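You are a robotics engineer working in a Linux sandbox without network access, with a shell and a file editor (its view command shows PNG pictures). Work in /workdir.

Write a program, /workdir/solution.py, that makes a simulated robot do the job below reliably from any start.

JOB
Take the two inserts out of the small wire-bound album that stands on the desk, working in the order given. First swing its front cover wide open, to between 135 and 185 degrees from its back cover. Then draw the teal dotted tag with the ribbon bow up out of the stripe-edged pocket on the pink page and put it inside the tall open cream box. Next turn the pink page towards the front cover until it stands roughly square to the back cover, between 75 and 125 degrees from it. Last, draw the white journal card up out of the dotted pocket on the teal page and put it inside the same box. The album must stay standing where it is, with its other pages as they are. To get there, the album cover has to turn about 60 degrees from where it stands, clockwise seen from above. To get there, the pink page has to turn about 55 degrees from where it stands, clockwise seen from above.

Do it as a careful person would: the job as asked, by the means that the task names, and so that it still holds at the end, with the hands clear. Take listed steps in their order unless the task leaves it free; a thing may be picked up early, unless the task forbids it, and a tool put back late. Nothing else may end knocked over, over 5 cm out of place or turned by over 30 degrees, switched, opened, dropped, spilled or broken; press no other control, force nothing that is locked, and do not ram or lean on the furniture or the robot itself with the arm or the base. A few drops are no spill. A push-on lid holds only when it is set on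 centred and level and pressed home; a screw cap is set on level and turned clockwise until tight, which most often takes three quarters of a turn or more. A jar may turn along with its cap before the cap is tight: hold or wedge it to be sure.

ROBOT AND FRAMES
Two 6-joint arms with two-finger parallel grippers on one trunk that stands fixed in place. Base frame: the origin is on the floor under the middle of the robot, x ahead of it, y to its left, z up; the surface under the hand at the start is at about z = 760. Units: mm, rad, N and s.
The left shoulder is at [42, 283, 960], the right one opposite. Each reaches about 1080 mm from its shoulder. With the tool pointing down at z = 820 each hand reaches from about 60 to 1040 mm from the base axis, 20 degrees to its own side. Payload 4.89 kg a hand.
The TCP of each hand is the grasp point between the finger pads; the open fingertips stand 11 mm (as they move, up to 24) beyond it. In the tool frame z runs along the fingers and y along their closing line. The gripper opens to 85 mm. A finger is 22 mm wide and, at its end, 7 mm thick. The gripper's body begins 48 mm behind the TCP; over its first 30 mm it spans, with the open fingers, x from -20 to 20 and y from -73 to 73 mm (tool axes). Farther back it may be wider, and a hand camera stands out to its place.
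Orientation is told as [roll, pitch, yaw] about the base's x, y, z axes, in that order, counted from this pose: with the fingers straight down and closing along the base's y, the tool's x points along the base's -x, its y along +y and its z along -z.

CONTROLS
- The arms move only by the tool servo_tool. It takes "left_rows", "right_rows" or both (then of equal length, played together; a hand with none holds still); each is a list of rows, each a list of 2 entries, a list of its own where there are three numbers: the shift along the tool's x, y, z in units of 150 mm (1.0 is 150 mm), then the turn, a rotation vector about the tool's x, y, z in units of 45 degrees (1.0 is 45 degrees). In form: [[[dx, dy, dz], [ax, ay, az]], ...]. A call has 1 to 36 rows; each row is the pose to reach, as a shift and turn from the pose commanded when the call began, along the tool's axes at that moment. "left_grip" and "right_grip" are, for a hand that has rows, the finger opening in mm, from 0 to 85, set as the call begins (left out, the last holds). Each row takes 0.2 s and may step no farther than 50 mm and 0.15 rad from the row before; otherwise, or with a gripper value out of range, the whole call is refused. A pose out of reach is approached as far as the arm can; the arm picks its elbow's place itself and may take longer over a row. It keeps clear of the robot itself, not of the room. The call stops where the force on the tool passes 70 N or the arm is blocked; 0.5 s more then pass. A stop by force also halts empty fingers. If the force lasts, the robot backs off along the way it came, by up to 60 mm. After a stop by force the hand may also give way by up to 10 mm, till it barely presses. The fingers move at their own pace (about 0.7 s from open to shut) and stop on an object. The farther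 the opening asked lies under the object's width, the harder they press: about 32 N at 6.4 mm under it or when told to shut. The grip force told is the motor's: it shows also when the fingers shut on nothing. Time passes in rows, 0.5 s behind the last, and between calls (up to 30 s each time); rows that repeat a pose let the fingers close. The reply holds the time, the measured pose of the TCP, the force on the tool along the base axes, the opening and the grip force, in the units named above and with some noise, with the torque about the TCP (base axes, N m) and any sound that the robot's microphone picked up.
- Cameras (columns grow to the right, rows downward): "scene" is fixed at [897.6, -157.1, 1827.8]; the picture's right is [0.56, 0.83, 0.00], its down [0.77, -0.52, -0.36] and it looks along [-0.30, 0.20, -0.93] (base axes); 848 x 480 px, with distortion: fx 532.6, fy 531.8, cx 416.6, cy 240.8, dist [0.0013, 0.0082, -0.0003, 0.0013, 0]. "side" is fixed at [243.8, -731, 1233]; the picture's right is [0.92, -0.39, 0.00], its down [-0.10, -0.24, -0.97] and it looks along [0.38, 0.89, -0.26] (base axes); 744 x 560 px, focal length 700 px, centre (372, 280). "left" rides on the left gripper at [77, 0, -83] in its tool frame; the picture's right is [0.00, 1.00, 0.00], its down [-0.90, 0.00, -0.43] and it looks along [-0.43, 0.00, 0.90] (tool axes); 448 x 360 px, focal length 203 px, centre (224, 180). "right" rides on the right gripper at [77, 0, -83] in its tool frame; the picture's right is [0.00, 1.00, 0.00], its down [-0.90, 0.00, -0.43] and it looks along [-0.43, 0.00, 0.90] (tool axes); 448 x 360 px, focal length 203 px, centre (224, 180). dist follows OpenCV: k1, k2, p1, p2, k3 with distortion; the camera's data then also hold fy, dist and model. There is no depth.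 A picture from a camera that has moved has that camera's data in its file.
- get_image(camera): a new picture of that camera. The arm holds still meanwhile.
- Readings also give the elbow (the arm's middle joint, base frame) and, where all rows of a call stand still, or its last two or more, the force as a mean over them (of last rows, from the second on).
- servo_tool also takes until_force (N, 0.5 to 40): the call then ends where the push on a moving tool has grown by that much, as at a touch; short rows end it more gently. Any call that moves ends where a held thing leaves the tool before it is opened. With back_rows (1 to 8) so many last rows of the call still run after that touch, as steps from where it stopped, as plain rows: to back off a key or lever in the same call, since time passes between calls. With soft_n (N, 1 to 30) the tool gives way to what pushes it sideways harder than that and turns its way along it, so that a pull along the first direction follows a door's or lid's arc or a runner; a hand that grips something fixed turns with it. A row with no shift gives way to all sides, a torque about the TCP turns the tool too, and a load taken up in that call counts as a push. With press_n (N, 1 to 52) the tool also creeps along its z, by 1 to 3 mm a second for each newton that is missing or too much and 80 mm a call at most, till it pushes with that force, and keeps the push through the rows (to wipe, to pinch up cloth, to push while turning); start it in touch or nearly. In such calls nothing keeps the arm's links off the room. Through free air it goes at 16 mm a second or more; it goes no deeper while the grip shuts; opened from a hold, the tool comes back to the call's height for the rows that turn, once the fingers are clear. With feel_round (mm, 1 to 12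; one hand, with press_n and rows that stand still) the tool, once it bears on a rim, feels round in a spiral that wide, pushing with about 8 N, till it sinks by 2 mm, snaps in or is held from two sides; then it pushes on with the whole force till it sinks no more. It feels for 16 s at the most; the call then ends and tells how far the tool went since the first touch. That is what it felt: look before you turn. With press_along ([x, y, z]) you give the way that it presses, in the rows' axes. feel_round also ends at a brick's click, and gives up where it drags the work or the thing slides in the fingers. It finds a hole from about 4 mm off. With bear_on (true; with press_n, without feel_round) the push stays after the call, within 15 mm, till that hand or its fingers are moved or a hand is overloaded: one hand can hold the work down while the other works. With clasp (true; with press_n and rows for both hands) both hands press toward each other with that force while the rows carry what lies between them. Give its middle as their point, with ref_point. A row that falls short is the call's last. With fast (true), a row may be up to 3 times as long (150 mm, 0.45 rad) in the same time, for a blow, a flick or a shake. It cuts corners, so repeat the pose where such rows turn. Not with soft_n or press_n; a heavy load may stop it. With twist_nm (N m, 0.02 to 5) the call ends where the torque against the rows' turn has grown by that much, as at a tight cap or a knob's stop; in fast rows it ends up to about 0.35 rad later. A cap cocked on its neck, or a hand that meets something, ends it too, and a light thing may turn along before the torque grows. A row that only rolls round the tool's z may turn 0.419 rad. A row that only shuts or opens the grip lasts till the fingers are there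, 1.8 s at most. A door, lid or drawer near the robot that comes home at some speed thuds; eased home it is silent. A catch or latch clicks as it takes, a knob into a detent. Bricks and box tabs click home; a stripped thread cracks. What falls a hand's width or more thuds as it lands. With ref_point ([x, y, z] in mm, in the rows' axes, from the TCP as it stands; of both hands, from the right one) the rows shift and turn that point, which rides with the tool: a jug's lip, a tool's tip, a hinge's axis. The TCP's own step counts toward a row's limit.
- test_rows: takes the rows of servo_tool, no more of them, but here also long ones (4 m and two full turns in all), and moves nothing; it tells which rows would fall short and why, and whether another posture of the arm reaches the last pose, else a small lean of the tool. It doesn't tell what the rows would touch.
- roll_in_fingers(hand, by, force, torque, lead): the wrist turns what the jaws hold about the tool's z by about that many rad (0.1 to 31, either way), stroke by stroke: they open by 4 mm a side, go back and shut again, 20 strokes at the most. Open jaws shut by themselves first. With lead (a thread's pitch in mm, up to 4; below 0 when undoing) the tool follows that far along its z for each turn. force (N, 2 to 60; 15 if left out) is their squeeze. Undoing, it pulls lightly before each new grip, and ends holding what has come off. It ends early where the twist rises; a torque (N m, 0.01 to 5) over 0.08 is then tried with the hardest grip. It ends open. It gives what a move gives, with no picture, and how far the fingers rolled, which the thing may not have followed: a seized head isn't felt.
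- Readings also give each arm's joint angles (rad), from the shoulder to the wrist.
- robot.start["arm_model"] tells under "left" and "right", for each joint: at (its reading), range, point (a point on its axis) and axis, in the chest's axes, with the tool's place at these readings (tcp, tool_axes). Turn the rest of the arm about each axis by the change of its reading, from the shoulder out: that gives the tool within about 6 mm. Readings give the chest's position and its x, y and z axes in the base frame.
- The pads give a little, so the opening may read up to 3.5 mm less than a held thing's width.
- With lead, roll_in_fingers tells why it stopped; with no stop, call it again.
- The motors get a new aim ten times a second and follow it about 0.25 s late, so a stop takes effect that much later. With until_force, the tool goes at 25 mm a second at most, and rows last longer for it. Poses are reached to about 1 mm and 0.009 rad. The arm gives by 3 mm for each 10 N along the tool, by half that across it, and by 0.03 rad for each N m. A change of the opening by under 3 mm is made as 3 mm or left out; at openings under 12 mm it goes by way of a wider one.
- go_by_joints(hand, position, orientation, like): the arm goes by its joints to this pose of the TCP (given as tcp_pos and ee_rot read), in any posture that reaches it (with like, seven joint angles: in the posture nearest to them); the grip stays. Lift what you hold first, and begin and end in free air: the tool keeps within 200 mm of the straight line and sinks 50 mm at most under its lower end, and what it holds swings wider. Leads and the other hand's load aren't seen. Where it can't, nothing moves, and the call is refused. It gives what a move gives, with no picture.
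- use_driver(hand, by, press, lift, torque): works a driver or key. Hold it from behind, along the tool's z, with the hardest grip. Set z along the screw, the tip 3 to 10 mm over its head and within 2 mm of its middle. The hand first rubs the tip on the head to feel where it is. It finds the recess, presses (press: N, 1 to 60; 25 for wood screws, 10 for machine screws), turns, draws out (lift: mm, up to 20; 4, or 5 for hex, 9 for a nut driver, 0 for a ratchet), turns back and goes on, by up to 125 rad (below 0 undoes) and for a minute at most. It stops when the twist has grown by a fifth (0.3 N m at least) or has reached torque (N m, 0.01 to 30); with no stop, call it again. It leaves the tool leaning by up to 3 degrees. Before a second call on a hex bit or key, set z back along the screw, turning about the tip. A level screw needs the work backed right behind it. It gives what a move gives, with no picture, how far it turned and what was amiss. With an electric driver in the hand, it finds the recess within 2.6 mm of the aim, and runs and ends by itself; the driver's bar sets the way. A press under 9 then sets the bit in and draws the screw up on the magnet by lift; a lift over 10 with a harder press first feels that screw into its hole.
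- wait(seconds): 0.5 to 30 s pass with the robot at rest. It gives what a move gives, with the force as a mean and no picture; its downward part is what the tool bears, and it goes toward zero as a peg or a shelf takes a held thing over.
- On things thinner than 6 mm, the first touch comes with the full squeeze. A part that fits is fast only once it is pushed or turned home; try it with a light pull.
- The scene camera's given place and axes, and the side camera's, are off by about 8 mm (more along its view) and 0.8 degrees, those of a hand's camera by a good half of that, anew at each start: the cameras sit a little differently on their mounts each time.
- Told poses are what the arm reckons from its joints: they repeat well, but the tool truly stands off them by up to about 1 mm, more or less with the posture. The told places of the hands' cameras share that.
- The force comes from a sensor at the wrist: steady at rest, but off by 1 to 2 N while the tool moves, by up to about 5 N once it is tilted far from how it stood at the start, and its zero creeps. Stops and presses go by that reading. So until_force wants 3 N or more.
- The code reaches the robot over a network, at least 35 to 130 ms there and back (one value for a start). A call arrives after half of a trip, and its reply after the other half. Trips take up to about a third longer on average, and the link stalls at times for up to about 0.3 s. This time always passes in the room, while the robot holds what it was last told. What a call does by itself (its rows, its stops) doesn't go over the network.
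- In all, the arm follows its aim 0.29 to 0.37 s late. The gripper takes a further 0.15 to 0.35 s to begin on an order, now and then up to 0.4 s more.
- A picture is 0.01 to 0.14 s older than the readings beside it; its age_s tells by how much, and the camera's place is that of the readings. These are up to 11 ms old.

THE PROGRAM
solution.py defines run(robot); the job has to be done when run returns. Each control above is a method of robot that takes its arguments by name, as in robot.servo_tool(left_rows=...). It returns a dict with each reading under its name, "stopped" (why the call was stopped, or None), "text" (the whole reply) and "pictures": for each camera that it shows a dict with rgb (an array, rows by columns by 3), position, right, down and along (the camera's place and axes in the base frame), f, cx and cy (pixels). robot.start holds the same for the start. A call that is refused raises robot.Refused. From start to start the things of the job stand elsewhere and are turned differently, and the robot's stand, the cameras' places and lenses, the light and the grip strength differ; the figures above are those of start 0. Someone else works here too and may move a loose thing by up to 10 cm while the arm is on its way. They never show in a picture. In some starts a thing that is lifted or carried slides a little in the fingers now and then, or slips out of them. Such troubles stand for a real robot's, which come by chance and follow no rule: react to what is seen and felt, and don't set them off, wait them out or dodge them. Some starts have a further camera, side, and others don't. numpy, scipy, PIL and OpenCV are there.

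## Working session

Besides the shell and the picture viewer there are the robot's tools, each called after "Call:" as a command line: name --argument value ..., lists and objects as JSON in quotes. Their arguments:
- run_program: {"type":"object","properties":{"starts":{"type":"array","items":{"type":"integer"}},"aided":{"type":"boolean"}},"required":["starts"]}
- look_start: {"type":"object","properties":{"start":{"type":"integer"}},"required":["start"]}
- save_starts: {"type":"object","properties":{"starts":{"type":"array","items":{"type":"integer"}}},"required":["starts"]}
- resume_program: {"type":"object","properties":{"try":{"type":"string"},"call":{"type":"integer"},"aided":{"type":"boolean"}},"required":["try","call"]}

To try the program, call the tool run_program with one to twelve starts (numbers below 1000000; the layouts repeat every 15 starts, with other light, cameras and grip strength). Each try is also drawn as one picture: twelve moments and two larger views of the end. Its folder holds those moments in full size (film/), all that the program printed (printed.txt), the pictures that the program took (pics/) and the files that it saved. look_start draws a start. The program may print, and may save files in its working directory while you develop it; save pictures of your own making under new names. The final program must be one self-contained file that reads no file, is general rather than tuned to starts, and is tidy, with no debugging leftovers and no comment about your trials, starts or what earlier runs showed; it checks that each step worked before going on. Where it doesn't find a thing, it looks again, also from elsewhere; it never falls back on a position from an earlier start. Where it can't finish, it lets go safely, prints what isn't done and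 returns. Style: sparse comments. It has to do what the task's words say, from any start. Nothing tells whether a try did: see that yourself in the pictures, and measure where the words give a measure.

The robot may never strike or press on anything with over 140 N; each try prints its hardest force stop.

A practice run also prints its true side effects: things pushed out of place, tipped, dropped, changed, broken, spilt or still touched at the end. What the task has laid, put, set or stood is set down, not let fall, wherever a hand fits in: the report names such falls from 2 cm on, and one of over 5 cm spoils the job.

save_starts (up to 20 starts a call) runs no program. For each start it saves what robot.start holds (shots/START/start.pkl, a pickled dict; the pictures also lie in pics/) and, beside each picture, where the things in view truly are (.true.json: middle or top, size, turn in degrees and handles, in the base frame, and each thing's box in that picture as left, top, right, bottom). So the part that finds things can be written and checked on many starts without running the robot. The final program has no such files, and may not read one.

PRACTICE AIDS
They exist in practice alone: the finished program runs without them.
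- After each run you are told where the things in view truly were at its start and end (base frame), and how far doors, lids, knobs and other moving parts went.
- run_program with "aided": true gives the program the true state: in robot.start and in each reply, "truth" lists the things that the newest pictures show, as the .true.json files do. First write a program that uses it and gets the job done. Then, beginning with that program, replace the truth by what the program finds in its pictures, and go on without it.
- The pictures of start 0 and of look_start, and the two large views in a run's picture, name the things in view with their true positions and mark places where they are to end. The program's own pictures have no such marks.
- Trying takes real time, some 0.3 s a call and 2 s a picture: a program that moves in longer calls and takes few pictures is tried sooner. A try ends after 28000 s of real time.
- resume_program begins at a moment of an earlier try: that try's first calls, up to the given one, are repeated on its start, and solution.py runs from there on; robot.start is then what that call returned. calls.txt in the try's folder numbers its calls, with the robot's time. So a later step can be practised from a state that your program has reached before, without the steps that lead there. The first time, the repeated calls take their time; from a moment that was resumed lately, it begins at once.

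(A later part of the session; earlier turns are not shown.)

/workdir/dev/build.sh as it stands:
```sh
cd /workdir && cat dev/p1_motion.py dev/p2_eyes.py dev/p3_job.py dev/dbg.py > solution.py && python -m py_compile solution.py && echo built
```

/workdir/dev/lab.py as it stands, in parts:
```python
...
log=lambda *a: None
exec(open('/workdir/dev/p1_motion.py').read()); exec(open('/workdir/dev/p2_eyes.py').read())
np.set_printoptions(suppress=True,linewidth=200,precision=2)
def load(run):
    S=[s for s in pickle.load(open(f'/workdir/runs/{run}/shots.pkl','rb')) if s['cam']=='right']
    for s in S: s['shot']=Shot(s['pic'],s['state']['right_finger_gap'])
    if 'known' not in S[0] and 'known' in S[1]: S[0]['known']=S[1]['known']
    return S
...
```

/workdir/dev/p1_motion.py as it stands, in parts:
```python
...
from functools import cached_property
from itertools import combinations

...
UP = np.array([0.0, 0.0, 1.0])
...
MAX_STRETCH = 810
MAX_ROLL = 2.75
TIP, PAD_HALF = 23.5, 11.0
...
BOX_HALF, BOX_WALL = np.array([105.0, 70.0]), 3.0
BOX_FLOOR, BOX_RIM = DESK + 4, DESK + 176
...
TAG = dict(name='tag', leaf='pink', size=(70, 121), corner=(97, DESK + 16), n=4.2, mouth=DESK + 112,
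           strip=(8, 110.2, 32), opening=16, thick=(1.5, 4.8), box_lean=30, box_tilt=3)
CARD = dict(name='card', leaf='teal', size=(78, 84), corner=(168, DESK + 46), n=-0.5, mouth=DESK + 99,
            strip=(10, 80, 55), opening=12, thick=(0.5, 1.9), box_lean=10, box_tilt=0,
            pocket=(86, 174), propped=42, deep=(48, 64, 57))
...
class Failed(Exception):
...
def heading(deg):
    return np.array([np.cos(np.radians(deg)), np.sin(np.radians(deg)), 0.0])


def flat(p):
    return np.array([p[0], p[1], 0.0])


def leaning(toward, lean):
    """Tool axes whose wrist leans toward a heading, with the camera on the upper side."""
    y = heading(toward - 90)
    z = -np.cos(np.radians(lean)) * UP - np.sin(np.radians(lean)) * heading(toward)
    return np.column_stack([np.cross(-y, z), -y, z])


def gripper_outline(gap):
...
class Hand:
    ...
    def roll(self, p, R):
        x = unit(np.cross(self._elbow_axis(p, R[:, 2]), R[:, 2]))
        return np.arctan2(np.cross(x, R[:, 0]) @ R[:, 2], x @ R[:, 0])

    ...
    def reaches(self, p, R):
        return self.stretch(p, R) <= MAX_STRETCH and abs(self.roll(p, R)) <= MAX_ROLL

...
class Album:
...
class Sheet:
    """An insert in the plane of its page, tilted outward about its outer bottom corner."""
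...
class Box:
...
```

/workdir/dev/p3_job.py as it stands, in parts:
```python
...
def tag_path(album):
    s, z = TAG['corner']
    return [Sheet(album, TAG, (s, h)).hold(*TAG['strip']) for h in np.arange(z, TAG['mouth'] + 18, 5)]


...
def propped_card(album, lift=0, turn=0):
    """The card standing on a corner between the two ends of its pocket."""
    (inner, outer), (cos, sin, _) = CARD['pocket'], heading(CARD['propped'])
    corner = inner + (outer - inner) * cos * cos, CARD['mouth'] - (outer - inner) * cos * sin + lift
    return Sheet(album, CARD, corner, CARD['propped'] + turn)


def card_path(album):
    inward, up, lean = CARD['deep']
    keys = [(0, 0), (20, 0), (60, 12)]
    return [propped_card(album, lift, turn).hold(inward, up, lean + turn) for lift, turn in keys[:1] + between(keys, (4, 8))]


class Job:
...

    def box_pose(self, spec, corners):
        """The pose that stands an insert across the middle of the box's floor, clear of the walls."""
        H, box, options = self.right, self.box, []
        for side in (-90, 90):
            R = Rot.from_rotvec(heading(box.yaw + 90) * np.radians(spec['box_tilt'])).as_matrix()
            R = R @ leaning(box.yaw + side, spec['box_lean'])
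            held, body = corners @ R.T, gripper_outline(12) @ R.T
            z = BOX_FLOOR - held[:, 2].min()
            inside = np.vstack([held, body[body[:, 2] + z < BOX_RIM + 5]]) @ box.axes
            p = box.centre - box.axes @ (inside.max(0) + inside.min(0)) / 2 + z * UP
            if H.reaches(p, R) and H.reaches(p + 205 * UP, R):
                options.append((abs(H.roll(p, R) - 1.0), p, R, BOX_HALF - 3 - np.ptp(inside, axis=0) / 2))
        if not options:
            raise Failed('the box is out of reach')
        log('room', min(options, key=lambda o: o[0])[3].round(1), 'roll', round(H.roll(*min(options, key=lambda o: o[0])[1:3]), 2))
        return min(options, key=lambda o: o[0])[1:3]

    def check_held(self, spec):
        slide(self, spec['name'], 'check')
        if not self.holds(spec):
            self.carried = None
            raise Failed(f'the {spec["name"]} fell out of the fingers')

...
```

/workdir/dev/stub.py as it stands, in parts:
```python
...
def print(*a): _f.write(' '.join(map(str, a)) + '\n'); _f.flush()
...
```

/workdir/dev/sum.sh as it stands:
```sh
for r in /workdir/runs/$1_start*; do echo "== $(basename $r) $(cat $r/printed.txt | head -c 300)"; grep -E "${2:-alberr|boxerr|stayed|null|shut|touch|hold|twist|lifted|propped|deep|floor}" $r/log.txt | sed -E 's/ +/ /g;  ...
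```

Call:
run_program --starts '[19,23,24,25,28,29]' --aided true

```text
start 19: the program ran to its end; ended at 231 s after 131 calls; force stops 0; side effects: none; picture: runs/028_start19/film.png
truly, at the start (base frame, mm): album cover middle [826.0, 85.0, 822.0], turned to 100.0 degrees (shut 0.0, open 194.0); dotted tag middle [890.0, 30.0, 840.0], turned -125.0 degrees; photo box middle [582.0, -358.0, 848.0], turned 38.0 degrees; pink page middle [875.0, 5.0, 820.0], turned to 45.0 degrees (shut 0.0, open 186.0); journal card middle [937.0, -49.0, 848.0], turned -86.0 degrees
truly, at the end (base frame, mm): album cover middle [862.0, 158.0, 822.0], turned to 147.6 degrees (shut 0.0, open 194.0); dotted tag middle [540.0, -368.0, 765.0], turned -59.0 degrees; photo box middle [582.0, -358.0, 848.0], turned 38.0 degrees; pink page middle [836.0, 71.0, 820.0], turned to 94.6 degrees (shut 0.0, open 186.0); journal card middle [619.0, -333.0, 766.0], turned -52.0 degrees; scrapbook layout middle [1055.0, -135.0, 913.0], turned -90.0 degrees; teal page middle [936.0, -18.0, 823.0], turned to 6.9 degrees (shut 0.0, open 182.0); gold dotted page middle [946.0, -16.0, 826.0], turned to 2.5 degrees (shut 0.0, open 178.0); scrapbook album middle [944.0, -12.0, 822.0], turned -90.0 degrees; metal table lamp middle [950.0, 384.0, 1081.0], turned -90.0 degrees; lamp shade middle [950.0, 384.0, 1289.0], turned to 0.0 degrees (shut 0.0, open 360.0); glue stick middle [1160.0, -110.0, 1231.0], turned -90.0 degrees; lid middle [996.0, -390.0, 856.0], turned -112.0 degrees; pencil middle [1150.0, 30.0, 1194.0], turned -84.0 degrees; glue stick cap middle [1160.0, -110.0, 1271.0], turned -90.0 degrees; lamp button middle [926.0, 343.0, 789.0], slid to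 -0.0 (shut 0.0, open 4.0)
truly, parts that move: album cover turns from 0 (shut) to 194 (open) degrees: 100 at the start, 100 to 148 on the way, 147.6 at the end; pink page turns from 0 (shut) to 186 (open) degrees: 45 at the start, 44.9 to 94.6 on the way, 94.6 at the end; teal page turns from 0 (shut) to 182 (open) degrees: 6.8 at the start, 6.2 to 7.1 on the way, 6.9 at the end; gold dotted page turns from 0 (shut) to 178 (open) degrees: 3.2 at the start, 2.5 to 3.2 on the way, 2.5 at the end; clips drawer slides from 0 (shut) to 240 (open) mm: -0 at the start, -0 to -0 on the way, -0 at the end; gold drawer slides from 0 (shut) to 240 (open) mm: 0 at the start, 0 to 0 on the way, 0 at the end; twine drawer slides from 0 (shut) to 240 (open) mm: 0 at the start, 0 to 0 on the way, 0 at the end; brads drawer slides from 0 (shut) to 240 (open) mm: -0 at the start, -0 to -0 on the way, -0 at the end

start 23: the program ran to its end; ended at 98 s after 60 calls; force stops 0; side effects: dotted tag was dropped, not set down; dotted tag was let fall 18 cm into its place; picture: runs/028_start23/film.png
truly, at the start (base frame, mm): album cover middle [776.0, 185.0, 822.0], turned to 100.0 degrees (shut 0.0, open 194.0); dotted tag middle [840.0, 131.0, 840.0], turned -125.0 degrees; photo box middle [640.0, -17.0, 848.0], turned -49.0 degrees; pink page middle [825.0, 106.0, 820.0], turned to 45.0 degrees (shut 0.0, open 186.0); journal card middle [887.0, 51.0, 848.0], turned -86.0 degrees; lamp shade middle [900.0, 484.0, 1289.0], turned to 0.0 degrees (shut 0.0, open 360.0); metal table lamp middle [900.0, 484.0, 1081.0], turned -90.0 degrees
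truly, at the end (base frame, mm): album cover middle [813.0, 260.0, 822.0], turned to 149.3 degrees (shut 0.0, open 194.0); dotted tag middle [682.0, -61.0, 797.0], turned 160.0 degrees; photo box middle [640.0, -17.0, 848.0], turned -49.0 degrees; pink page middle [821.0, 107.0, 820.0], turned to 47.1 degrees (shut 0.0, open 186.0); journal card middle [887.0, 51.0, 848.0], turned -86.0 degrees; metal table lamp middle [900.0, 484.0, 1081.0], turned -90.0 degrees; scrapbook album middle [894.0, 88.0, 822.0], turned -90.0 degrees; teal page middle [886.0, 82.0, 823.0], turned to 6.4 degrees (shut 0.0, open 182.0); gold dotted page middle [895.0, 84.0, 826.0], turned to 3.0 degrees (shut 0.0, open 178.0); lamp shade middle [900.0, 484.0, 1289.0], turned to 0.0 degrees (shut 0.0, open 360.0); lamp button middle [876.0, 443.0, 789.0], slid to -0.0 (shut 0.0, open 4.0); pencil middle [1100.0, 130.0, 1194.0], turned -84.0 degrees
truly, parts that move: album cover turns from 0 (shut) to 194 (open) degrees: 100 at the start, 100 to 149.3 on the way, 149.3 at the end; pink page turns from 0 (shut) to 186 (open) degrees: 45 at the start, 45 to 47.1 on the way, 47.1 at the end; lamp shade turns from 0 (shut) to 360 (open) degrees: 0 at the start, 0 to 0 on the way, 0 at the end; teal page turns from 0 (shut) to 182 (open) degrees: 6.8 at the start, 6.4 to 6.8 on the way, 6.4 at the end; gold dotted page turns from 0 (shut) to 178 (open) degrees: 3.2 at the start, 3 to 3.2 on the way, 3 at the end; buttons drawer slides from 0 (shut) to 240 (open) mm: 0 at the start, 0 to 0 on the way, 0 at the end; gold drawer slides from 0 (shut) to 240 (open) mm: 0 at the start, 0 to 0 on the way, 0 at the end; clips drawer slides from 0 (shut) to 240 (open) mm: -0 at the start, -0 to -0 on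 the way, -0 at the end
Stopped because the box is out of reach. Not done: putting the tag in the box; turning the pink page; putting the journal card in the box; checking the leaves at the end.

start 24: the program ran to its end; ended at 236 s after 135 calls; force stops 0; side effects: none; picture: runs/028_start24/film.png
truly, at the start (base frame, mm): album cover middle [776.0, 85.0, 822.0], turned to 100.0 degrees (shut 0.0, open 194.0); dotted tag middle [840.0, 30.0, 840.0], turned -125.0 degrees; photo box middle [534.0, -546.0, 848.0], turned 120.0 degrees; pink page middle [825.0, 5.0, 820.0], turned to 45.0 degrees (shut 0.0, open 186.0); journal card middle [887.0, -49.0, 848.0], turned -86.0 degrees; lamp shade middle [900.0, 384.0, 1289.0], turned to 0.0 degrees (shut 0.0, open 360.0)
truly, at the end (base frame, mm): album cover middle [813.0, 159.0, 822.0], turned to 148.2 degrees (shut 0.0, open 194.0); dotted tag middle [525.0, -507.0, 765.0], turned -158.0 degrees; photo box middle [534.0, -546.0, 848.0], turned 120.0 degrees; pink page middle [786.0, 72.0, 820.0], turned to 95.2 degrees (shut 0.0, open 186.0); journal card middle [561.0, -583.0, 766.0], turned -151.0 degrees; scrapbook layout middle [1005.0, -135.0, 913.0], turned -90.0 degrees; teal page middle [886.0, -18.0, 823.0], turned to 7.2 degrees (shut 0.0, open 182.0); gold dotted page middle [897.0, -16.0, 826.0], turned to 2.3 degrees (shut 0.0, open 178.0); scrapbook album middle [895.0, -12.0, 822.0], turned -90.0 degrees; metal table lamp middle [900.0, 384.0, 1081.0], turned -90.0 degrees; lamp shade middle [900.0, 384.0, 1289.0], turned to 0.0 degrees (shut 0.0, open 360.0); glue stick middle [1110.0, -110.0, 1231.0], turned -90.0 degrees; lid middle [946.0, -390.0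, 856.0], turned -112.0 degrees; pencil middle [1100.0, 30.0, 1194.0], turned -84.0 degrees; glue stick cap middle [1110.0, -110.0, 1271.0], turned -90.0 degrees; lamp button middle [876.0, 343.0, 789.0], slid to -0.0 (shut 0.0, open 4.0)
truly, parts that move: album cover turns from 0 (shut) to 194 (open) degrees: 100 at the start, 100 to 148.4 on the way, 148.2 at the end; pink page turns from 0 (shut) to 186 (open) degrees: 45 at the start, 45 to 95.2 on the way, 95.2 at the end; lamp shade turns from 0 (shut) to 360 (open) degrees: 0 at the start, 0 to 0 on the way, 0 at the end; teal page turns from 0 (shut) to 182 (open) degrees: 6.8 at the start, 6.4 to 7.4 on the way, 7.2 at the end; gold dotted page turns from 0 (shut) to 178 (open) degrees: 3.2 at the start, 2.3 to 3.2 on the way, 2.3 at the end; gold drawer slides from 0 (shut) to 240 (open) mm: 0 at the start, 0 to 0 on the way, 0 at the end; clips drawer slides from 0 (shut) to 240 (open) mm: -0 at the start, -0 to -0 on the way, -0 at the end; twine drawer slides from 0 (shut) to 240 (open) mm: 0 at the start, 0 to 0 on the way, 0 at the end

start 25: the program ran to its end; ended at 271 s after 161 calls; force stops 0; side effects: none; picture: runs/028_start25/film.png
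truly, at the start (base frame, mm): album cover middle [876.0, 135.0, 822.0], turned to 100.0 degrees (shut 0.0, open 194.0); dotted tag middle [940.0, 81.0, 840.0], turned -125.0 degrees; photo box middle [557.0, -216.0, 848.0], turned 68.0 degrees; pink page middle [925.0, 56.0, 820.0], turned to 45.0 degrees (shut 0.0, open 186.0); journal card middle [987.0, 1.0, 848.0], turned -86.0 degrees
truly, at the end (base frame, mm): album cover middle [913.0, 210.0, 822.0], turned to 149.1 degrees (shut 0.0, open 194.0); dotted tag middle [565.0, -177.0, 766.0], turned -14.0 degrees; photo box middle [557.0, -216.0, 848.0], turned 68.0 degrees; pink page middle [886.0, 123.0, 820.0], turned to 95.7 degrees (shut 0.0, open 186.0); journal card middle [535.0, -258.0, 766.0], turned -22.0 degrees; teal page middle [985.0, 32.0, 823.0], turned to 7.7 degrees (shut 0.0, open 182.0); scrapbook layout middle [1105.0, -85.0, 913.0], turned -90.0 degrees; gold dotted page middle [997.0, 34.0, 826.0], turned to 2.3 degrees (shut 0.0, open 178.0); metal table lamp middle [1000.0, 434.0, 1081.0], turned -90.0 degrees; scrapbook album middle [995.0, 39.0, 822.0], turned -89.0 degrees; lamp shade middle [1000.0, 434.0, 1289.0], turned to 0.0 degrees (shut 0.0, open 360.0); lid middle [1046.0, -340.0, 856.0], turned -112.0 degrees; lamp button middle [976.0, 393.0, 789.0], slid to -0.0 (shut 0.0, open 4.0); blank chipboard tag middle [838.0, -390.0, 764.0], turned -87.0 degrees; glue stick middle [1210.0, -60.0, 1231.0], turned -90.0 degrees; white paint bottle middle [1046.0, -340.0, 810.0], turned -112.0 degrees
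truly, parts that move: album cover turns from 0 (shut) to 194 (open) degrees: 100 at the start, 100 to 149.1 on the way, 149.1 at the end; pink page turns from 0 (shut) to 186 (open) degrees: 45 at the start, 44.8 to 95.7 on the way, 95.7 at the end; teal page turns from 0 (shut) to 182 (open) degrees: 6.8 at the start, 6.1 to 15.3 on the way, 7.7 at the end; gold dotted page turns from 0 (shut) to 178 (open) degrees: 3.2 at the start, 2.3 to 3.2 on the way, 2.3 at the end; clips drawer slides from 0 (shut) to 240 (open) mm: -0 at the start, -0 to -0 on the way, -0 at the end; gold drawer slides from 0 (shut) to 240 (open) mm: 0 at the start, 0 to 0 on the way, 0 at the end; twine drawer slides from 0 (shut) to 240 (open) mm: 0 at the start, 0 to 0 on the way, 0 at the end; brads drawer slides from 0 (shut) to 240 (open) mm: -0 at the start, -0 to -0 on the way, -0 at the end

start 28: the program ran to its end; ended at 295 s after 170 calls; force stops 0; side effects: none; picture: runs/028_start28/film.png
truly, at the start (base frame, mm): album cover middle [876.0, 135.0, 822.0], turned to 100.0 degrees (shut 0.0, open 194.0); dotted tag middle [940.0, 81.0, 840.0], turned -125.0 degrees; photo box middle [563.0, -116.0, 848.0], turned 82.0 degrees; pink page middle [925.0, 56.0, 820.0], turned to 45.0 degrees (shut 0.0, open 186.0); journal card middle [987.0, 1.0, 848.0], turned -86.0 degrees
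truly, at the end (base frame, mm): album cover middle [912.0, 209.0, 822.0], turned to 148.1 degrees (shut 0.0, open 194.0); dotted tag middle [551.0, -77.0, 766.0], turned 2.0 degrees; photo box middle [563.0, -116.0, 848.0], turned 82.0 degrees; pink page middle [886.0, 123.0, 820.0], turned to 95.5 degrees (shut 0.0, open 186.0); journal card middle [562.0, -69.0, 767.0], turned -7.0 degrees; teal page middle [985.0, 32.0, 823.0], turned to 7.7 degrees (shut 0.0, open 182.0); scrapbook layout middle [1105.0, -85.0, 913.0], turned -90.0 degrees; gold dotted page middle [996.0, 34.0, 826.0], turned to 2.8 degrees (shut 0.0, open 178.0); metal table lamp middle [1000.0, 434.0, 1081.0], turned -90.0 degrees; scrapbook album middle [994.0, 38.0, 822.0], turned -90.0 degrees; lamp shade middle [1000.0, 434.0, 1289.0], turned to 0.0 degrees (shut 0.0, open 360.0); lid middle [1046.0, -340.0, 856.0], turned -112.0 degrees; lamp button middle [976.0, 393.0, 789.0], slid to -0.0 (shut 0.0, open 4.0); blank chipboard tag middle [838.0, -390.0, 764.0], turned -87.0 degrees; glue stick middle [1210.0, -60.0, 1231.0], turned -90.0 degrees; white paint bottle middle [1046.0, -340.0, 810.0], turned -112.0 degrees
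truly, parts that move: album cover turns from 0 (shut) to 194 (open) degrees: 100 at the start, 100 to 148.4 on the way, 148.1 at the end; pink page turns from 0 (shut) to 186 (open) degrees: 45 at the start, 45 to 95.5 on the way, 95.5 at the end; teal page turns from 0 (shut) to 182 (open) degrees: 6.8 at the start, 6.4 to 15.2 on the way, 7.7 at the end; gold dotted page turns from 0 (shut) to 178 (open) degrees: 3.2 at the start, 2.8 to 3.2 on the way, 2.8 at the end; clips drawer slides from 0 (shut) to 240 (open) mm: -0 at the start, -0 to -0 on the way, -0 at the end; gold drawer slides from 0 (shut) to 240 (open) mm: 0 at the start, 0 to 0 on the way, 0 at the end; twine drawer slides from 0 (shut) to 240 (open) mm: 0 at the start, 0 to 0 on the way, 0 at the end; brads drawer slides from 0 (shut) to 240 (open) mm: -0 at the start, -0 to -0 on the way, -0 at the end

start 29: the program ran to its end; ended at 285 s after 159 calls; force stops 0; side effects: none; picture: runs/028_start29/film.png
truly, at the start (base frame, mm): album cover middle [876.0, 135.0, 822.0], turned to 100.0 degrees (shut 0.0, open 194.0); dotted tag middle [940.0, 80.0, 840.0], turned -125.0 degrees; photo box middle [540.0, -432.0, 848.0], turned 95.0 degrees; pink page middle [925.0, 55.0, 820.0], turned to 45.0 degrees (shut 0.0, open 186.0); journal card middle [987.0, 1.0, 848.0], turned -86.0 degrees
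truly, at the end (base frame, mm): album cover middle [914.0, 210.0, 822.0], turned to 149.3 degrees (shut 0.0, open 194.0); dotted tag middle [536.0, -393.0, 766.0], turned 11.0 degrees; photo box middle [540.0, -432.0, 848.0], turned 95.0 degrees; pink page middle [886.0, 123.0, 820.0], turned to 95.7 degrees (shut 0.0, open 186.0); journal card middle [538.0, -477.0, 766.0], turned 5.0 degrees; teal page middle [985.0, 31.0, 823.0], turned to 7.2 degrees (shut 0.0, open 182.0); scrapbook layout middle [1105.0, -85.0, 913.0], turned -90.0 degrees; gold dotted page middle [996.0, 34.0, 826.0], turned to 2.6 degrees (shut 0.0, open 178.0); metal table lamp middle [1000.0, 434.0, 1081.0], turned -90.0 degrees; scrapbook album middle [994.0, 38.0, 822.0], turned -90.0 degrees; lamp shade middle [1000.0, 434.0, 1289.0], turned to 0.0 degrees (shut 0.0, open 360.0); lid middle [1046.0, -340.0, 856.0], turned -112.0 degrees; lamp button middle [976.0, 393.0, 789.0], slid to -0.0 (shut 0.0, open 4.0); blank chipboard tag middle [838.0, -390.0, 764.0], turned -87.0 degrees; glue stick middle [1210.0, -60.0, 1231.0], turned -90.0 degrees; white paint bottle middle [1046.0, -340.0, 810.0], turned -112.0 degrees
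truly, parts that move: album cover turns from 0 (shut) to 194 (open) degrees: 100 at the start, 100 to 149.5 on the way, 149.3 at the end; pink page turns from 0 (shut) to 186 (open) degrees: 45 at the start, 45 to 95.7 on the way, 95.7 at the end; teal page turns from 0 (shut) to 182 (open) degrees: 6.8 at the start, 6.2 to 15.1 on the way, 7.2 at the end; gold dotted page turns from 0 (shut) to 178 (open) degrees: 3.2 at the start, 2.6 to 3.2 on the way, 2.6 at the end; clips drawer slides from 0 (shut) to 240 (open) mm: -0 at the start, -0 to -0 on the way, -0 at the end; gold drawer slides from 0 (shut) to 240 (open) mm: 0 at the start, 0 to 0 on the way, 0 at the end; twine drawer slides from 0 (shut) to 240 (open) mm: 0 at the start, 0 to 0 on the way, 0 at the end; brads drawer slides from 0 (shut) to 240 (open) mm: -0 at the start, -0 to -0 on the way, -0 at the end
```

```bash
cd /workdir && sh dev/sum.sh 028 "alberr|null|shut|touch|hold|twist|room|stayed"; tail -8 runs/028_start23/log.txt; tail -8 runs/028_start23/calls.txt
```

```text
== 028_start19 
A [-3. 0.] [0.8 0.8 0.6 1.8] lat [1.3 1.3]|A [-1.1 -2.3] [-0. 0. 0.1 -0. ] lat [-0.5 1. ]|A [-1.2 -2.3] [0.5 0.3 0.4 0.3] lat [-0.7 0.2]|hold [ 0.2 0.3 -1.4]|A [-0.4 -4. ] [ 0.1 -0.3 0. 0.3] lat [-1.4 0.5]|tag twist 0 give 0.0|shut 0 3.1 [ 0.2 -0.2 0.2]|null 1.21|null 0.44|room [44. 11.4] roll 0.58|room [44. 11.4] roll 0.59|stayed [ 0. -1.] 0.32|A [-0.8 -2.3] [0.4 0.3 0.4 0.5] lat [-1.1 -0.3]|A [-0.8 -1.9] [0.6 0.3 0.3 0.5] lat [-2.2 0.1]|card twist 0 give 0.0|shut 0 1.3 [-0.2 -0.4 0.3]|null 0.07|null -0.4|room [36.6 19.2] roll 0.74|room [36.6 19.2] roll 0.73|stayed [ 0. -1.] 0.34|A [-1.3 -1.5] [0.6 0.5 0.9 0.6] lat [-2.1 -1.2]|A [-1.3 -1.1] [0.9 0.6 0.7 0.4] lat [-1.9 -0.7]|
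== 028_start23 Stopped because the box is out of reach. Not done: putting the tag in the box; turning the pink page; putting the journal card in the box; checking the leaves at the end.
A [2. 0.] [ 0.8 0.8 0.6 -0.2] lat [-2.8 -3.7]|A [0.5 1.1] [-0. 0. -0.2 -0.2] lat [ 0.1 -0.2]|A [1. 1.] [0.4 0.5 0.3 0.3] lat [-1. -1.9]|hold [ 0.5 0.1 -1.7]|A [1. 0.5] [0.2 0.3 0.1 0.4] lat [-1. -1.3]|tag twist 0 give 0.0|shut 0 3.0 [0.5 0.4 0.5]|null 0.5|
== 028_start24 
A [-3. 0.] [ 0.8 0.8 0.6 -0.2] lat [1.3 1.3]|A [-1.1 -0.7] [ 0.2 0.1 -0.2 -0.2] lat [0.4 1.6]|A [-0.9 -0.8] [0.2 0.3 0.4 0.2] lat [-0.1 -0.2]|hold [ 0.1 -0.9 -1.6]|A [-0.3 -2.3] [-0.1 -0.3 0.1 0.2] lat [-0.7 0. ]|tag twist 0 give 0.0|shut 0 3.2 [ 0.1 -0.1 -0.7]|null 0.3|tag twist 0 give 0.0|shut 0 3.2 [-0.4 0.1 -0.1]|null 0.16|room [43.6 10.8] roll 1.82|room [43.6 10.8] roll 1.83|stayed [0. 0.] 0.34|A [-1.2 -1.2] [0. 0.3 0.4 0.4] lat [-0.3 -0. ]|A [-0.8 -1. ] [0.2 0. 0.3 0.3] lat [-1. -0.]|card twist 0 give 0.0|shut 0 1.2 [-0.5 0.6 -0.4]|null -0.45|null -0.46|room [36.6 19.3] roll 2.05|room [36.6 19.3] roll 2.06|stayed [0. 0.] 0.34|A [-0.8 -1.1] [0.2 0.3 0.5 0.4] lat [-1.5 -0.7]|A [-0.8 -0. ] [0.4 0.6 0.6 0.2] lat [-0.8 -0.9]|
== 028_start25 
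A [ 2. -5.] [-1.2 -1.2 0.6 -0.2] lat [-2.7 -3.4]|A [ 0.9 -1.9] [-0.3 -0.2 -0.2 -0.2] lat [-1.6 -0.4]|A [ 0.8 -1.2] [0.2 0.2 0.2 0. ] lat [-1.6 -1.4]|hold [ 0.3 -0.3 -2.9]|A [ 1.2 -1.2] [0.1 0.2 0.1 0.1] lat [-2. -1.4]|tag twist 0 give 0.0|shut 0 3.1 [ 0.2 -0. 0.6]|null 1.2|null 0.81|null 0.79|room [44. 10.9] roll 0.4|room [44. 10.9] roll 0.4|stayed [ 0. -2.] 0.33|A [ 0.6 -1.6] [-0.2 0.5 0.2 0.3] lat [-2.1 -1.1]|A [ 0.6 -1.2] [0. 0.4 0.1 0.4] lat [-1.9 -0.7]|card twist 14 give 8.5|shut 0 2.4 [-0. -0.2 -0.1]|shut 0 1.2 [ 0.4 0.3 -0.3]|null -0.62|card twist 0 give 0.0|shut 0 1.2 [ 0.2 -0.4 0.2]|null -0.21|null -0.25|room [36.6 18.9] roll 0.5|room [36.6 18.9] roll 0.5|stayed [0. 0.] 0.31|A [ 0.7 -1.2] [0. 0.4 0.5 0.3] lat [-1.8 -2.2]|A [ 0.6 -1.6] [0.4 0.6 0.9 0.7] lat [-2.5 -3.1]|A [ 0.6 -0.8] [0.7 0.9 1. 0.6] lat [-2.1 -3.4]|
== 028_start28 
A [2. 0.] [-1.2 -1.2 0.6 -0.2] lat [ 0.1 -3.7]|A [ 0.1 -0.8] [-0.2 -0.1 -0. 0.1] lat [-0.5 -0.1]|A [0. 0.3] [0.4 0.8 0.4 0.4] lat [-1. -1.1]|hold [ 0. 0. -1.9]|A [ 0. -1.7] [-0. 0.1 0.5 0.5] lat [-1.1 -1.3]|tag twist 0 give 0.0|shut 0 3.1 [-0.2 0.4 -0.1]|null 1.11|null 0.89|null -0.05|room [43.6 10.8] roll 0.36|room [43.6 10.8] roll 0.36|stayed [0. 0.] 0.34|A [ 0. -1.] [0.1 0.2 0.4 0.5] lat [-0.9 -1.1]|A [ 0. -0.3] [0.1 0.3 0.5 0.6] lat [-0.8 -1.4]|card twist 15 give 8.5|shut 0 2.4 [-0.3 0.3 0. ]|shut 0 1.2 [-0.2 0.4 0.3]|null 0.03|card twist 0 give 0.0|shut 0 1.2 [-0. -0.3 -0.1]|null -0.1|card twist 0 give 0.0|shut 0 1.2 [-0.4 -0.3 0.4]|null -0.09|null -0.4|room [36.6 18.9] roll 0.43|room [36.6 18.9] roll 0.44|stayed [0. 0.] 0.35|A [-0.1 -0.3] [0.2 0.4 0.7 0.6] lat [-0.8 -1.9]|A [-0.6 -0.3] [0.1 0.5 0.9 0.8] lat [-0.9 -2. ]|A [0.1 0.5] [0.5 0.7 0.8 0.5] lat [-0.5 -2.4]|
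== 028_start29 
A [2. 0.] [ 0.8 -1.2 -1.4 -0.2] lat [0.1 1.9]|A [1.6 0.8] [ 0.1 -0.1 -0.2 -0.1] lat [-0.8 -1.1]|A [1.3 1.7] [0.4 0.6 0.3 0.3] lat [-1. -2.2]|hold [ 0.4 -0.3 -0.7]|A [ 1.3 -0.2] [0. 0.1 0.3 0.6] lat [-1.3 -2.1]|tag twist 0 give 0.0|shut 0 3.6 [-0.3 0.1 -0.2]|null -0.59|room [43.4 10.9] roll -0.24|room [43.4 10.9] roll -0.24|stayed [ 0. -1.] 0.32|A [0.9 1.9] [0.3 0.5 0.3 0.7] lat [-0.3 -1.9]|A [0.9 2.7] [0.6 0.8 0.2 0.5] lat [ 1.4 -1.8]|card twist 15 give 8.5|shut 0 2.8 [-0.8 0.4 0.4]|shut 0 1.2 [0.4 0.3 0.3]|null -0.5|card twist 0 give 0.0|shut 0 1.2 [0.9 0.6 1. ]|null -0.02|null -0.32|room [36.6 19.4] roll -0.37|room [36.6 19.4] roll -0.37|stayed [ 1. -1.] 0.29|A [0.9 2.2] [0.4 0.6 0.7 0.6] lat [ 1.2 -2.7]|A [0.9 1.8] [0.2 0.7 0.5 0.6] lat [ 0.7 -2.5]|A [0.9 2.9] [0.4 1. 0.7 0.6] lat [ 1.4 -3. ]|
   album t 65.2 [877.  180.5] 280.6 [149.5  45.1   6.8   2.9]
   alberr [1.  0.5] [0.2 0.3 0.1 0.4] lat [-1.  -1.3]
tag twist 0 give 0.0
shut 0 3.0 [0.5 0.4 0.5]
null 0.5
   slide tag pinched t 77.0 [-14.  -1.  77.] foot 776.0 tilt 1 z 912.5 gap 3.0 [-0.9, 0.2, -0.8] 
   slide tag lifted t 82.1 [-14.  -1.  77.] foot 884.0 tilt 1 z 1021.4 gap 3.0 [-0.5, -0.8, -1.9] 
   slide tag check t 83.5 [-15.  -0.  76.] foot 985.0 tilt 1 z 1121.6 gap 3.0 [-0.4, -0.5, -2.0] 
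53 85.4 s servo_tool
54 88.3 s servo_tool
55 90.4 s servo_tool
56 91.2 s servo_tool
57 93.1 s servo_tool
58 94.5 s servo_tool
59 96.5 s servo_tool
60 98.0 s servo_tool
```

```bash
cd /workdir && for r in 25 28 29; do echo == $r; grep -E "card|touch" runs/028_start$r/log.txt | grep -v -E "after|check" | cut -c1-170; done; echo; grep -E "slide tag" runs/028_start24/log.txt | cut -c1-170; python - <<'E'
import pickle
s=pickle.load(open('/workdir/shots/0/start.pkl','rb'))
print([j['range'] for j in s['arm_model']['right']['joints']] if 'joints' in s['arm_model']['right'] else s['arm_model']['right'])
E
```

```text
== 25
card twist 14 give 8.5
   slide card pinched t 169.3 [-25.  -0.  69.] foot 806.0 tilt 0 z 907.9 gap 1.2 [0.8, -2.3, -0.6] 
   slide card propped t 170.7 [-43.   1.  81.] foot 806.0 tilt 0 z 929.6 gap 0.0 [0.3, -1.7, -0.6] row 5 : the held thing left the tool; t
   slide card deep t 177.8 [-43.   1.  59.] foot 806.0 tilt 0 z 916.6 gap 0.0 [0.2, -2.0, -0.1] 
card twist 0 give 0.0
   slide card pinched t 186.6 [-26.   1.  69.] foot 806.0 tilt 1 z 908.7 gap 1.2 [0.3, -1.3, 0.2] 
   slide card propped t 191.7 [-22.  -0.  71.] foot 833.0 tilt 21 z 929.3 gap 1.2 [0.2, -4.4, 2.6] 
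   slide card deep t 199.2 [-24.  -0.  44.] foot 816.0 tilt 40 z 917.0 gap 1.2 [0.4, -1.6, 0.1] 
   slide card lifted t 203.4 [-24.   0.  44.] foot 876.0 tilt 51 z 970.6 gap 1.2 [0.4, -2.0, -1.3] 
== 28
card twist 15 give 8.5
   slide card pinched t 174.8 [-26.   0.  69.] foot 806.0 tilt 0 z 908.8 gap 1.2 [-2.9, 0.8, 0.2] 
   slide card propped t 176.6 [-50.   1.  85.] foot 806.0 tilt 0 z 937.5 gap 0.0 [-3.2, 0.8, -0.2] row 7 : the held thing left the tool; t
   slide card deep t 183.8 [-45.  -0.  58.] foot 806.0 tilt 0 z 916.8 gap 0.0 [-3.4, 0.7, -0.1] 
card twist 0 give 0.0
   slide card pinched t 192.8 [-26.  -0.  68.] foot 806.0 tilt 0 z 908.4 gap 1.2 [-3.1, 0.6, 0.2] 
   slide card propped t 194.3 [-44.   0.  81.] foot 806.0 tilt 0 z 930.0 gap 0.0 [-3.2, 0.6, 0.1] row 5 : the held thing left the tool; t
   slide card deep t 201.7 [-44.  -1.  59.] foot 806.0 tilt 0 z 917.1 gap 0.0 [-3.1, 0.8, 0.0] 
card twist 0 give 0.0
   slide card pinched t 210.5 [-26.   0.  69.] foot 806.0 tilt 0 z 908.9 gap 1.2 [-3.2, 0.9, 0.5] 
   slide card propped t 215.6 [-23.   0.  69.] foot 833.0 tilt 21 z 929.4 gap 1.2 [-3.7, -0.3, 2.2] 
   slide card deep t 223.5 [-24.  -0.  43.] foot 816.0 tilt 40 z 916.8 gap 1.2 [-2.8, 0.3, 0.0] 
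   slide card lifted t 227.8 [-25.  -0.  43.] foot 876.0 tilt 52 z 970.9 gap 1.2 [-3.8, 1.1, -0.7] 
== 29
card twist 15 give 8.5
   slide card pinched t 173.1 [-28.   0.  66.] foot 806.0 tilt 1 z 908.8 gap 1.2 [-0.5, 0.3, 1.5] 
   slide card propped t 176.3 [-69.  -0.  92.] foot 806.0 tilt 0 z 944.0 gap 0.0 [-1.5, 0.2, 1.7] row 13 : the held thing left the tool; 
   slide card deep t 185.2 [-44.  -1.  59.] foot 806.0 tilt 0 z 916.8 gap 0.0 [-1.3, 0.3, 1.9] 
card twist 0 give 0.0
   slide card pinched t 194.1 [-27.  -0.  68.] foot 806.0 tilt 0 z 909.5 gap 1.2 [-0.9, -0.2, 1.8] 
   slide card propped t 199.3 [-23.  -0.  69.] foot 832.0 tilt 22 z 929.4 gap 1.2 [-1.8, -2.8, 5.0] 
   slide card deep t 207.8 [-26.  -1.  42.] foot 815.0 tilt 42 z 917.5 gap 1.2 [-1.2, -0.8, 2.0] 
   slide card lifted t 212.1 [-26.  -1.  42.] foot 874.0 tilt 54 z 970.0 gap 1.2 [-1.4, -0.4, 1.7] 

   slide tag pinched t 78.2 [-10.   0.  78.] foot 776.0 tilt 1 z 911.3 gap 3.2 [0.1, 1.8, 0.8] 
   slide tag lifted t 79.7 [-25.   0.  98.] foot 776.0 tilt 0 z 936.5 gap 0.0 [0.6, 0.3, 0.3] row 6 : the held thing left the tool; t
   slide tag pinched t 89.2 [-12.  -1.  77.] foot 776.0 tilt 1 z 911.9 gap 3.2 [0.0, 1.0, 0.8] 
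   slide tag lifted t 94.3 [-12.  -1.  78.] foot 886.0 tilt 1 z 1022.3 gap 3.2 [-0.1, 0.7, 0.6] 
   slide tag check t 95.8 [-12.  -1.  77.] foot 985.0 tilt 2 z 1121.7 gap 3.2 [0.5, 0.4, 0.2] 
   slide tag check t 100.3 [-12.  -1.  78.] foot 976.0 tilt 3 z 1114.4 gap 3.2 [0.3, 0.3, 1.1] 
   slide tag check t 119.9 [-19.  -4.  80.] foot 764.0 tilt 8 z 910.7 gap 3.2 [0.3, 0.3, 2.4] 
{'at': [0.4112, 0.02042, 0.0, 1.43606, 1.45962, 1.5694, 0.40771], 'range': [[-2.96706, 2.96706], [-1.65806, 1.95477], [0.0, 0.0], [0.03491, 2.86234], [-1.15192, 4.76475], [-2.96706, 2.96706], [-3.05433, 3.05433]], 'point': [[60.0, -420.0, 0.0], [4.8, -293.5, 0.0], [4.8, -293.5, 0.0], [65.2, -410.1, 424.9], [422.1, -254.5, 469.7], [371.4, -138.1, 469.7], [463.3, -97.8, 370.0]], 'axis': [[0.0, 0.0, 1.0], [-0.3997, 0.9167, 0.0], [0.0, 0.0, 0.0], [-0.3997, 0.9167, 0.0], [0.3997, -0.9167, 0.0], [-0.9167, -0.3997, -0.0032], [0.0024, 0.0026, -1.0]], 'slides': [False, False, False, False, False, False, False], 'tcp': [463.6, -97.5, 227.9], 'tool_axes': [[-1.0, -0.0034, -0.0024], [-0.0034, 1.0, 0.0026], [0.0024, 0.0026, -1.0]]}
```

```bash
cd /workdir && for r in 19 25 28 29; do echo == $r; grep -E "slide tag|slide card check" runs/028_start$r/log.txt | cut -c10-100; done; grep -E "card" runs/026_start14/log.txt | cut -c1-120
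```

```text
== 19
tag pinched t 83.0 [-10.  -1.  79.] foot 776.0 tilt 1 z 912.2 gap 3.1 [-0.5, -2.3, 0.6] 
tag lifted t 88.1 [-10.  -2.  79.] foot 884.0 tilt 2 z 1021.6 gap 3.1 [0.9, -1.3, -1.9] 
tag check t 89.7 [-12.  -3.  79.] foot 981.0 tilt 5 z 1120.9 gap 3.1 [0.4, -1.8, -1.6] 
tag check t 93.0 [-15.  -2.  82.] foot 968.0 tilt 9 z 1114.2 gap 2.9 [0.7, -0.8, 0.3] 
tag check t 111.9 [-19.   2.  85.] foot 764.0 tilt 9 z 915.9 gap 2.3 [0.7, -1.6, 2.3] 
card check t 178.4 [-29.  -1.  45.] foot 975.0 tilt 51 z 1075.3 gap 1.3 [0.9, -3.0, -2.0] 
card check t 182.2 [-29.   0.  45.] foot 970.0 tilt 8 z 1066.6 gap 1.3 [0.5, -0.7, -0.6] 
card check t 201.5 [-29.  -0.  44.] foot 766.0 tilt 8 z 861.8 gap 1.3 [-0.3, -0.6, 2.2] 
== 25
tag pinched t 86.6 [-12.  -0.  78.] foot 776.0 tilt 1 z 912.4 gap 3.1 [1.0, 0.1, 1.6] 
tag lifted t 91.7 [-13.  -1.  78.] foot 884.0 tilt 1 z 1021.5 gap 3.1 [0.8, -1.4, -1.2] 
tag check t 93.2 [-13.  -1.  78.] foot 984.0 tilt 1 z 1121.9 gap 3.1 [1.1, -1.0, -1.0] 
tag check t 97.0 [-20.  -0.  83.] foot 964.0 tilt 7 z 1114.1 gap 2.4 [-0.3, 0.2, 0.5] 
tag check t 115.0 [-20.   0.  83.] foot 764.0 tilt 7 z 913.4 gap 2.4 [0.2, -0.6, 3.4] 
card check t 205.0 [-24.  -1.  44.] foot 980.0 tilt 51 z 1074.4 gap 1.2 [0.0, -2.1, -0.9] 
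card check t 208.7 [-23.  -0.  48.] foot 973.0 tilt 3 z 1067.9 gap 1.2 [-0.1, 0.4, 0.3] 
card check t 227.3 [-24.   0.  48.] foot 765.0 tilt 3 z 860.1 gap 1.2 [-1.6, 0.8, 2.8] 
== 28
tag pinched t 86.0 [-12.  -0.  77.] foot 776.0 tilt 1 z 911.7 gap 3.1 [-0.6, -0.7, 0.5] 
tag lifted t 91.1 [-16.   0.  83.] foot 879.0 tilt 0 z 1021.5 gap 2.4 [-1.2, -0.7, -0.3] 
tag check t 92.6 [-15.   1.  83.] foot 978.0 tilt 1 z 1121.6 gap 2.4 [-1.1, -0.7, -0.2] 
tag check t 96.7 [-15.   0.  83.] foot 969.0 tilt 4 z 1114.4 gap 2.4 [-0.7, 1.9, 0.5] 
tag check t 116.0 [-18.   1.  84.] foot 764.0 tilt 5 z 910.9 gap 2.4 [-0.3, 1.4, 3.6] 
card check t 229.3 [-25.   0.  43.] foot 979.0 tilt 52 z 1073.5 gap 1.2 [-3.7, 1.0, -0.8] 
card check t 233.4 [-24.  -0.  46.] foot 973.0 tilt 4 z 1067.1 gap 1.2 [0.1, 0.7, 0.2] 
card check t 252.4 [-23.  -0.  49.] foot 765.0 tilt 1 z 860.3 gap 1.2 [0.3, 0.4, 3.0] 
== 29
tag pinched t 82.6 [-13.  -1.  76.] foot 776.0 tilt 1 z 911.8 gap 3.6 [0.5, 0.5, 1.0] 
tag lifted t 87.8 [-13.  -1.  77.] foot 887.0 tilt 1 z 1023.0 gap 3.6 [-0.6, -0.4, 0.5] 
tag check t 89.3 [-16.  -2.  78.] foot 982.0 tilt 3 z 1121.3 gap 3.2 [-0.6, 0.1, 0.7] 
tag check t 94.0 [-14.  -1.  78.] foot 971.0 tilt 7 z 1112.4 gap 3.6 [-0.6, 0.5, -0.5] 
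tag check t 116.0 [-19.  -3.  79.] foot 764.0 tilt 10 z 909.3 gap 3.2 [-0.2, 0.6, 1.8] 
card check t 213.6 [-26.   0.  42.] foot 980.0 tilt 54 z 1075.2 gap 1.2 [-1.7, -0.3, 1.7] 
card check t 218.1 [-26.  -0.  46.] foot 976.0 tilt 3 z 1069.8 gap 1.2 [-0.4, 0.2, -0.1] 
card check t 237.6 [-25.   1.  47.] foot 765.0 tilt 1 z 858.9 gap 1.2 [-1.1, 0.0, 2.8] 
   after [('dotted tag', [541.0, -395.0, 766.0], 90), ('photo box', [540.0, -432.0, 848.0], 0), ('journal card', [987.0,
card twist 13 give 8.0
   slide card pinched t 156.8 [-25.   0.  69.] foot 806.0 tilt 0 gap 1.3 
   slide card propped t 162.0 [-23.   0.  69.] foot 834.0 tilt 19 gap 1.3 
   slide card deep t 169.6 [-25.  -0.  44.] foot 816.0 tilt 41 gap 1.3 
   slide card lifted t 173.9 [-24.   0.  44.] foot 874.0 tilt 53 gap 1.3 
   slide card check t 175.4 [-25.   0.  44.] foot 981.0 tilt 53 gap 1.3 
   slide card check t 180.2 [-30.  -0.  50.] foot 966.0 tilt 4 gap 1.3 
   slide card floor t 198.7 [-29.  -0.  50.] foot 765.0 tilt 4 gap 1.3 
   after [('dotted tag', [541.0, -395.0, 766.0], 90), ('photo box', [540.0, -432.0, 848.0], 0), ('journal card', [538.0,
```

```bash
cd /workdir && python - <<'E'
s=open('dev/p3_job.py').read()
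a=s.index("    def box_pose"); b=s.index("    def check_held")
s=s[:a]+'''    def box_pose(self, spec, corners):
        """The pose that stands an insert across the middle of the box's floor, as far from the walls as reach allows."""
        H, box, options = self.right, self.box, []
        for side, askew, upright in product((-90, 90), range(-30, 31, 5), (0, 8, 16, 24)):
            R = Rot.from_rotvec(heading(box.yaw + 90) * np.radians(spec['box_tilt'])).as_matrix()
            R = R @ leaning(box.yaw + side + askew, spec['box_lean'] - upright)
            held, body = corners @ R.T, gripper_outline(12) @ R.T
            z = BOX_FLOOR - held[:, 2].min()
            inside = np.vstack([held, body[body[:, 2] + z < BOX_RIM + 5]]) @ box.axes
            p = box.centre - box.axes @ (inside.max(0) + inside.min(0)) / 2 + z * UP
            room = min(BOX_HALF - BOX_WALL - np.ptp(inside, axis=0) / 2)
            if room > 4 and H.reaches(p, R) and H.reaches(p + 205 * UP, R):
                options.append((min(room, 10) - (abs(askew) + upright) / 10 - abs(H.roll(p, R) - 1) / 10, p, R))
        if not options:
            raise Failed('the box is out of reach')
        _, p, R = max(options, key=lambda option: option[0])
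        log('room', round(_, 1), 'roll', round(H.roll(p, R), 2))
        return p, R

'''+s[b:]
open('dev/p3_job.py','w').write(s)
s=open('dev/p1_motion.py').read()
s=s.replace("from itertools import combinations","from itertools import combinations, product").replace("MAX_ROLL = 2.75","MAX_ROLL = 2.85")
open('dev/p1_motion.py','w').write(s)
E
cat > dev/t15.py <<'E'
exec(open('/workdir/dev/lab.py').read()); exec(open('/workdir/dev/p3_job.py').read())
import json
class R_: start={}
J=Job(R_()); A=Album(np.array([928,130,0.]),dict(back=280,teal=273,pink=235,cover=130))
p,R=tag_path(A)[0]; ct=(Sheet(A,TAG).corners-p)@R
p,R=card_path(A)[0]; cc=(propped_card(A).corners-p)@R
out=[]
def log(*a): out.append(a)
B=[]
for i in range(15):
    t=[t for t in json.load(open(glob.glob(f'/workdir/shots/{i}/pics/*scene.true.json')[0])) if t['name']=='photo box'][0] if isinstance(json.load(open(glob.glob(f'/workdir/shots/{i}/pics/*scene.true.json')[0])),list) else None
    B.append((t['centre'][:2],t['yaw']))
for i,(c,y) in enumerate(B):
    row=[]
    for spec,cs in ((TAG,ct),(CARD,cc)):
        r=[]
        for d in [np.zeros(3)]+[100*heading(a) for a in range(0,360,60)]:
            J.box=Box(flat(c)+d,y)
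            try: J.box_pose(spec,cs); r.append(f'{out[-1][1]:4.1f}')
            except Failed: r.append('  --')
        row.append(' '.join(r))
    print(i,c,y,' | '.join(row))
E
python dev/t15.py
```

```text
Traceback (most recent call last):
  File "/workdir/dev/t15.py", line 12, in <module>
    B.append((t['centre'][:2],t['yaw']))
              ~^^^^^^^^^^
TypeError: 'NoneType' object is not subscriptable
```

```bash
cd /workdir && python - <<'E'
import json,glob
d=json.load(open(glob.glob('/workdir/shots/0/pics/*scene.true.json')[0])); print(list(d.keys()))
s=open('dev/t15.py').read()
a=s.index("    t=[t for t in json"); b=s.index("    B.append")
s=s[:a]+"    d=json.load(open(glob.glob(f'/workdir/shots/{i}/pics/*scene.true.json')[0])); t=[t for v in d.values() if isinstance(v,list) for t in v if isinstance(t,dict) and t['name']=='photo box'][0]\n"+s[b:]
open('dev/t15.py','w').write(s)
E
python dev/t15.py
```

```text
['time_s', 'things']
0 [521.0, -136.0] 136.0  9.9  9.9  9.9  9.9  9.9  9.9  9.9 |  9.9  9.8  9.9  9.9  9.9  9.9  9.9
1 [504.0, -192.0] 113.0  9.9  9.9  9.9  9.9  9.9  9.9  9.9 |  9.9  9.9  9.9  9.9  9.9  9.9  9.9
2 [518.0, -291.0] 124.0  9.9  9.9  9.9  9.9  9.9  9.9  9.9 |  9.8  9.8  9.9  9.9  9.8  9.9  9.9
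3 [626.0, -67.0] 155.0  9.9  9.9  9.9  9.9  9.9  9.9  9.9 |  9.9  9.9  9.9  9.8  9.9  9.9  9.9
4 [582.0, -358.0] 38.0 10.0 10.0 10.0 10.0 10.0  9.9  9.9 | 10.0 10.0 10.0 10.0 10.0 10.0 10.0
5 [521.0, -288.0] 85.0  9.9  9.9  9.9  9.9  9.9  9.9  9.9 |  9.9  9.9  9.9  9.9  9.9  9.9  9.9
6 [574.0, -240.0] -4.0 10.0 10.0  9.9  9.9 10.0 10.0 10.0 |  9.9  9.9  9.9  9.9  9.9  9.9  9.9
7 [461.0, -75.0] 89.0  9.9  9.9  9.9 10.0  9.9  9.9  9.9 |  9.9  9.9 10.0 10.0 10.0  9.9  9.9
8 [640.0, -17.0] -49.0  9.8  9.8  9.3  8.3  9.9  9.9  9.8 |  9.9  9.9  9.9  9.9  9.9  9.9  9.9
9 [534.0, -546.0] 120.0  9.9  9.9  9.9  9.9  9.9  9.9  9.9 |  9.9  9.9  9.9  9.9  9.9  9.9  9.9
10 [557.0, -216.0] 68.0  9.9  9.9 10.0 10.0  9.9  9.9  9.9 |  9.9  9.9 10.0 10.0 10.0  9.9  9.9
11 [566.0, -188.0] 115.0  9.9  9.9  9.9  9.9  9.9  9.9  9.9 |  9.9  9.9  9.9  9.9  9.9  9.9  9.9
12 [520.0, -195.0] 138.0  9.9  9.9  9.9  9.9  9.9  9.9  9.9 |  9.9  9.9  9.9  9.9  9.8  9.9  9.9
13 [563.0, -116.0] 82.0  9.9  9.9  9.9  9.9  9.9  9.9  9.9 |  9.9  9.9 10.0 10.0  9.9  9.9  9.9
14 [540.0, -432.0] 95.0  9.9  9.9  9.9  9.9  9.9  9.9  9.9 |  9.9  9.9  9.9  9.9  9.9  9.8  9.9
```

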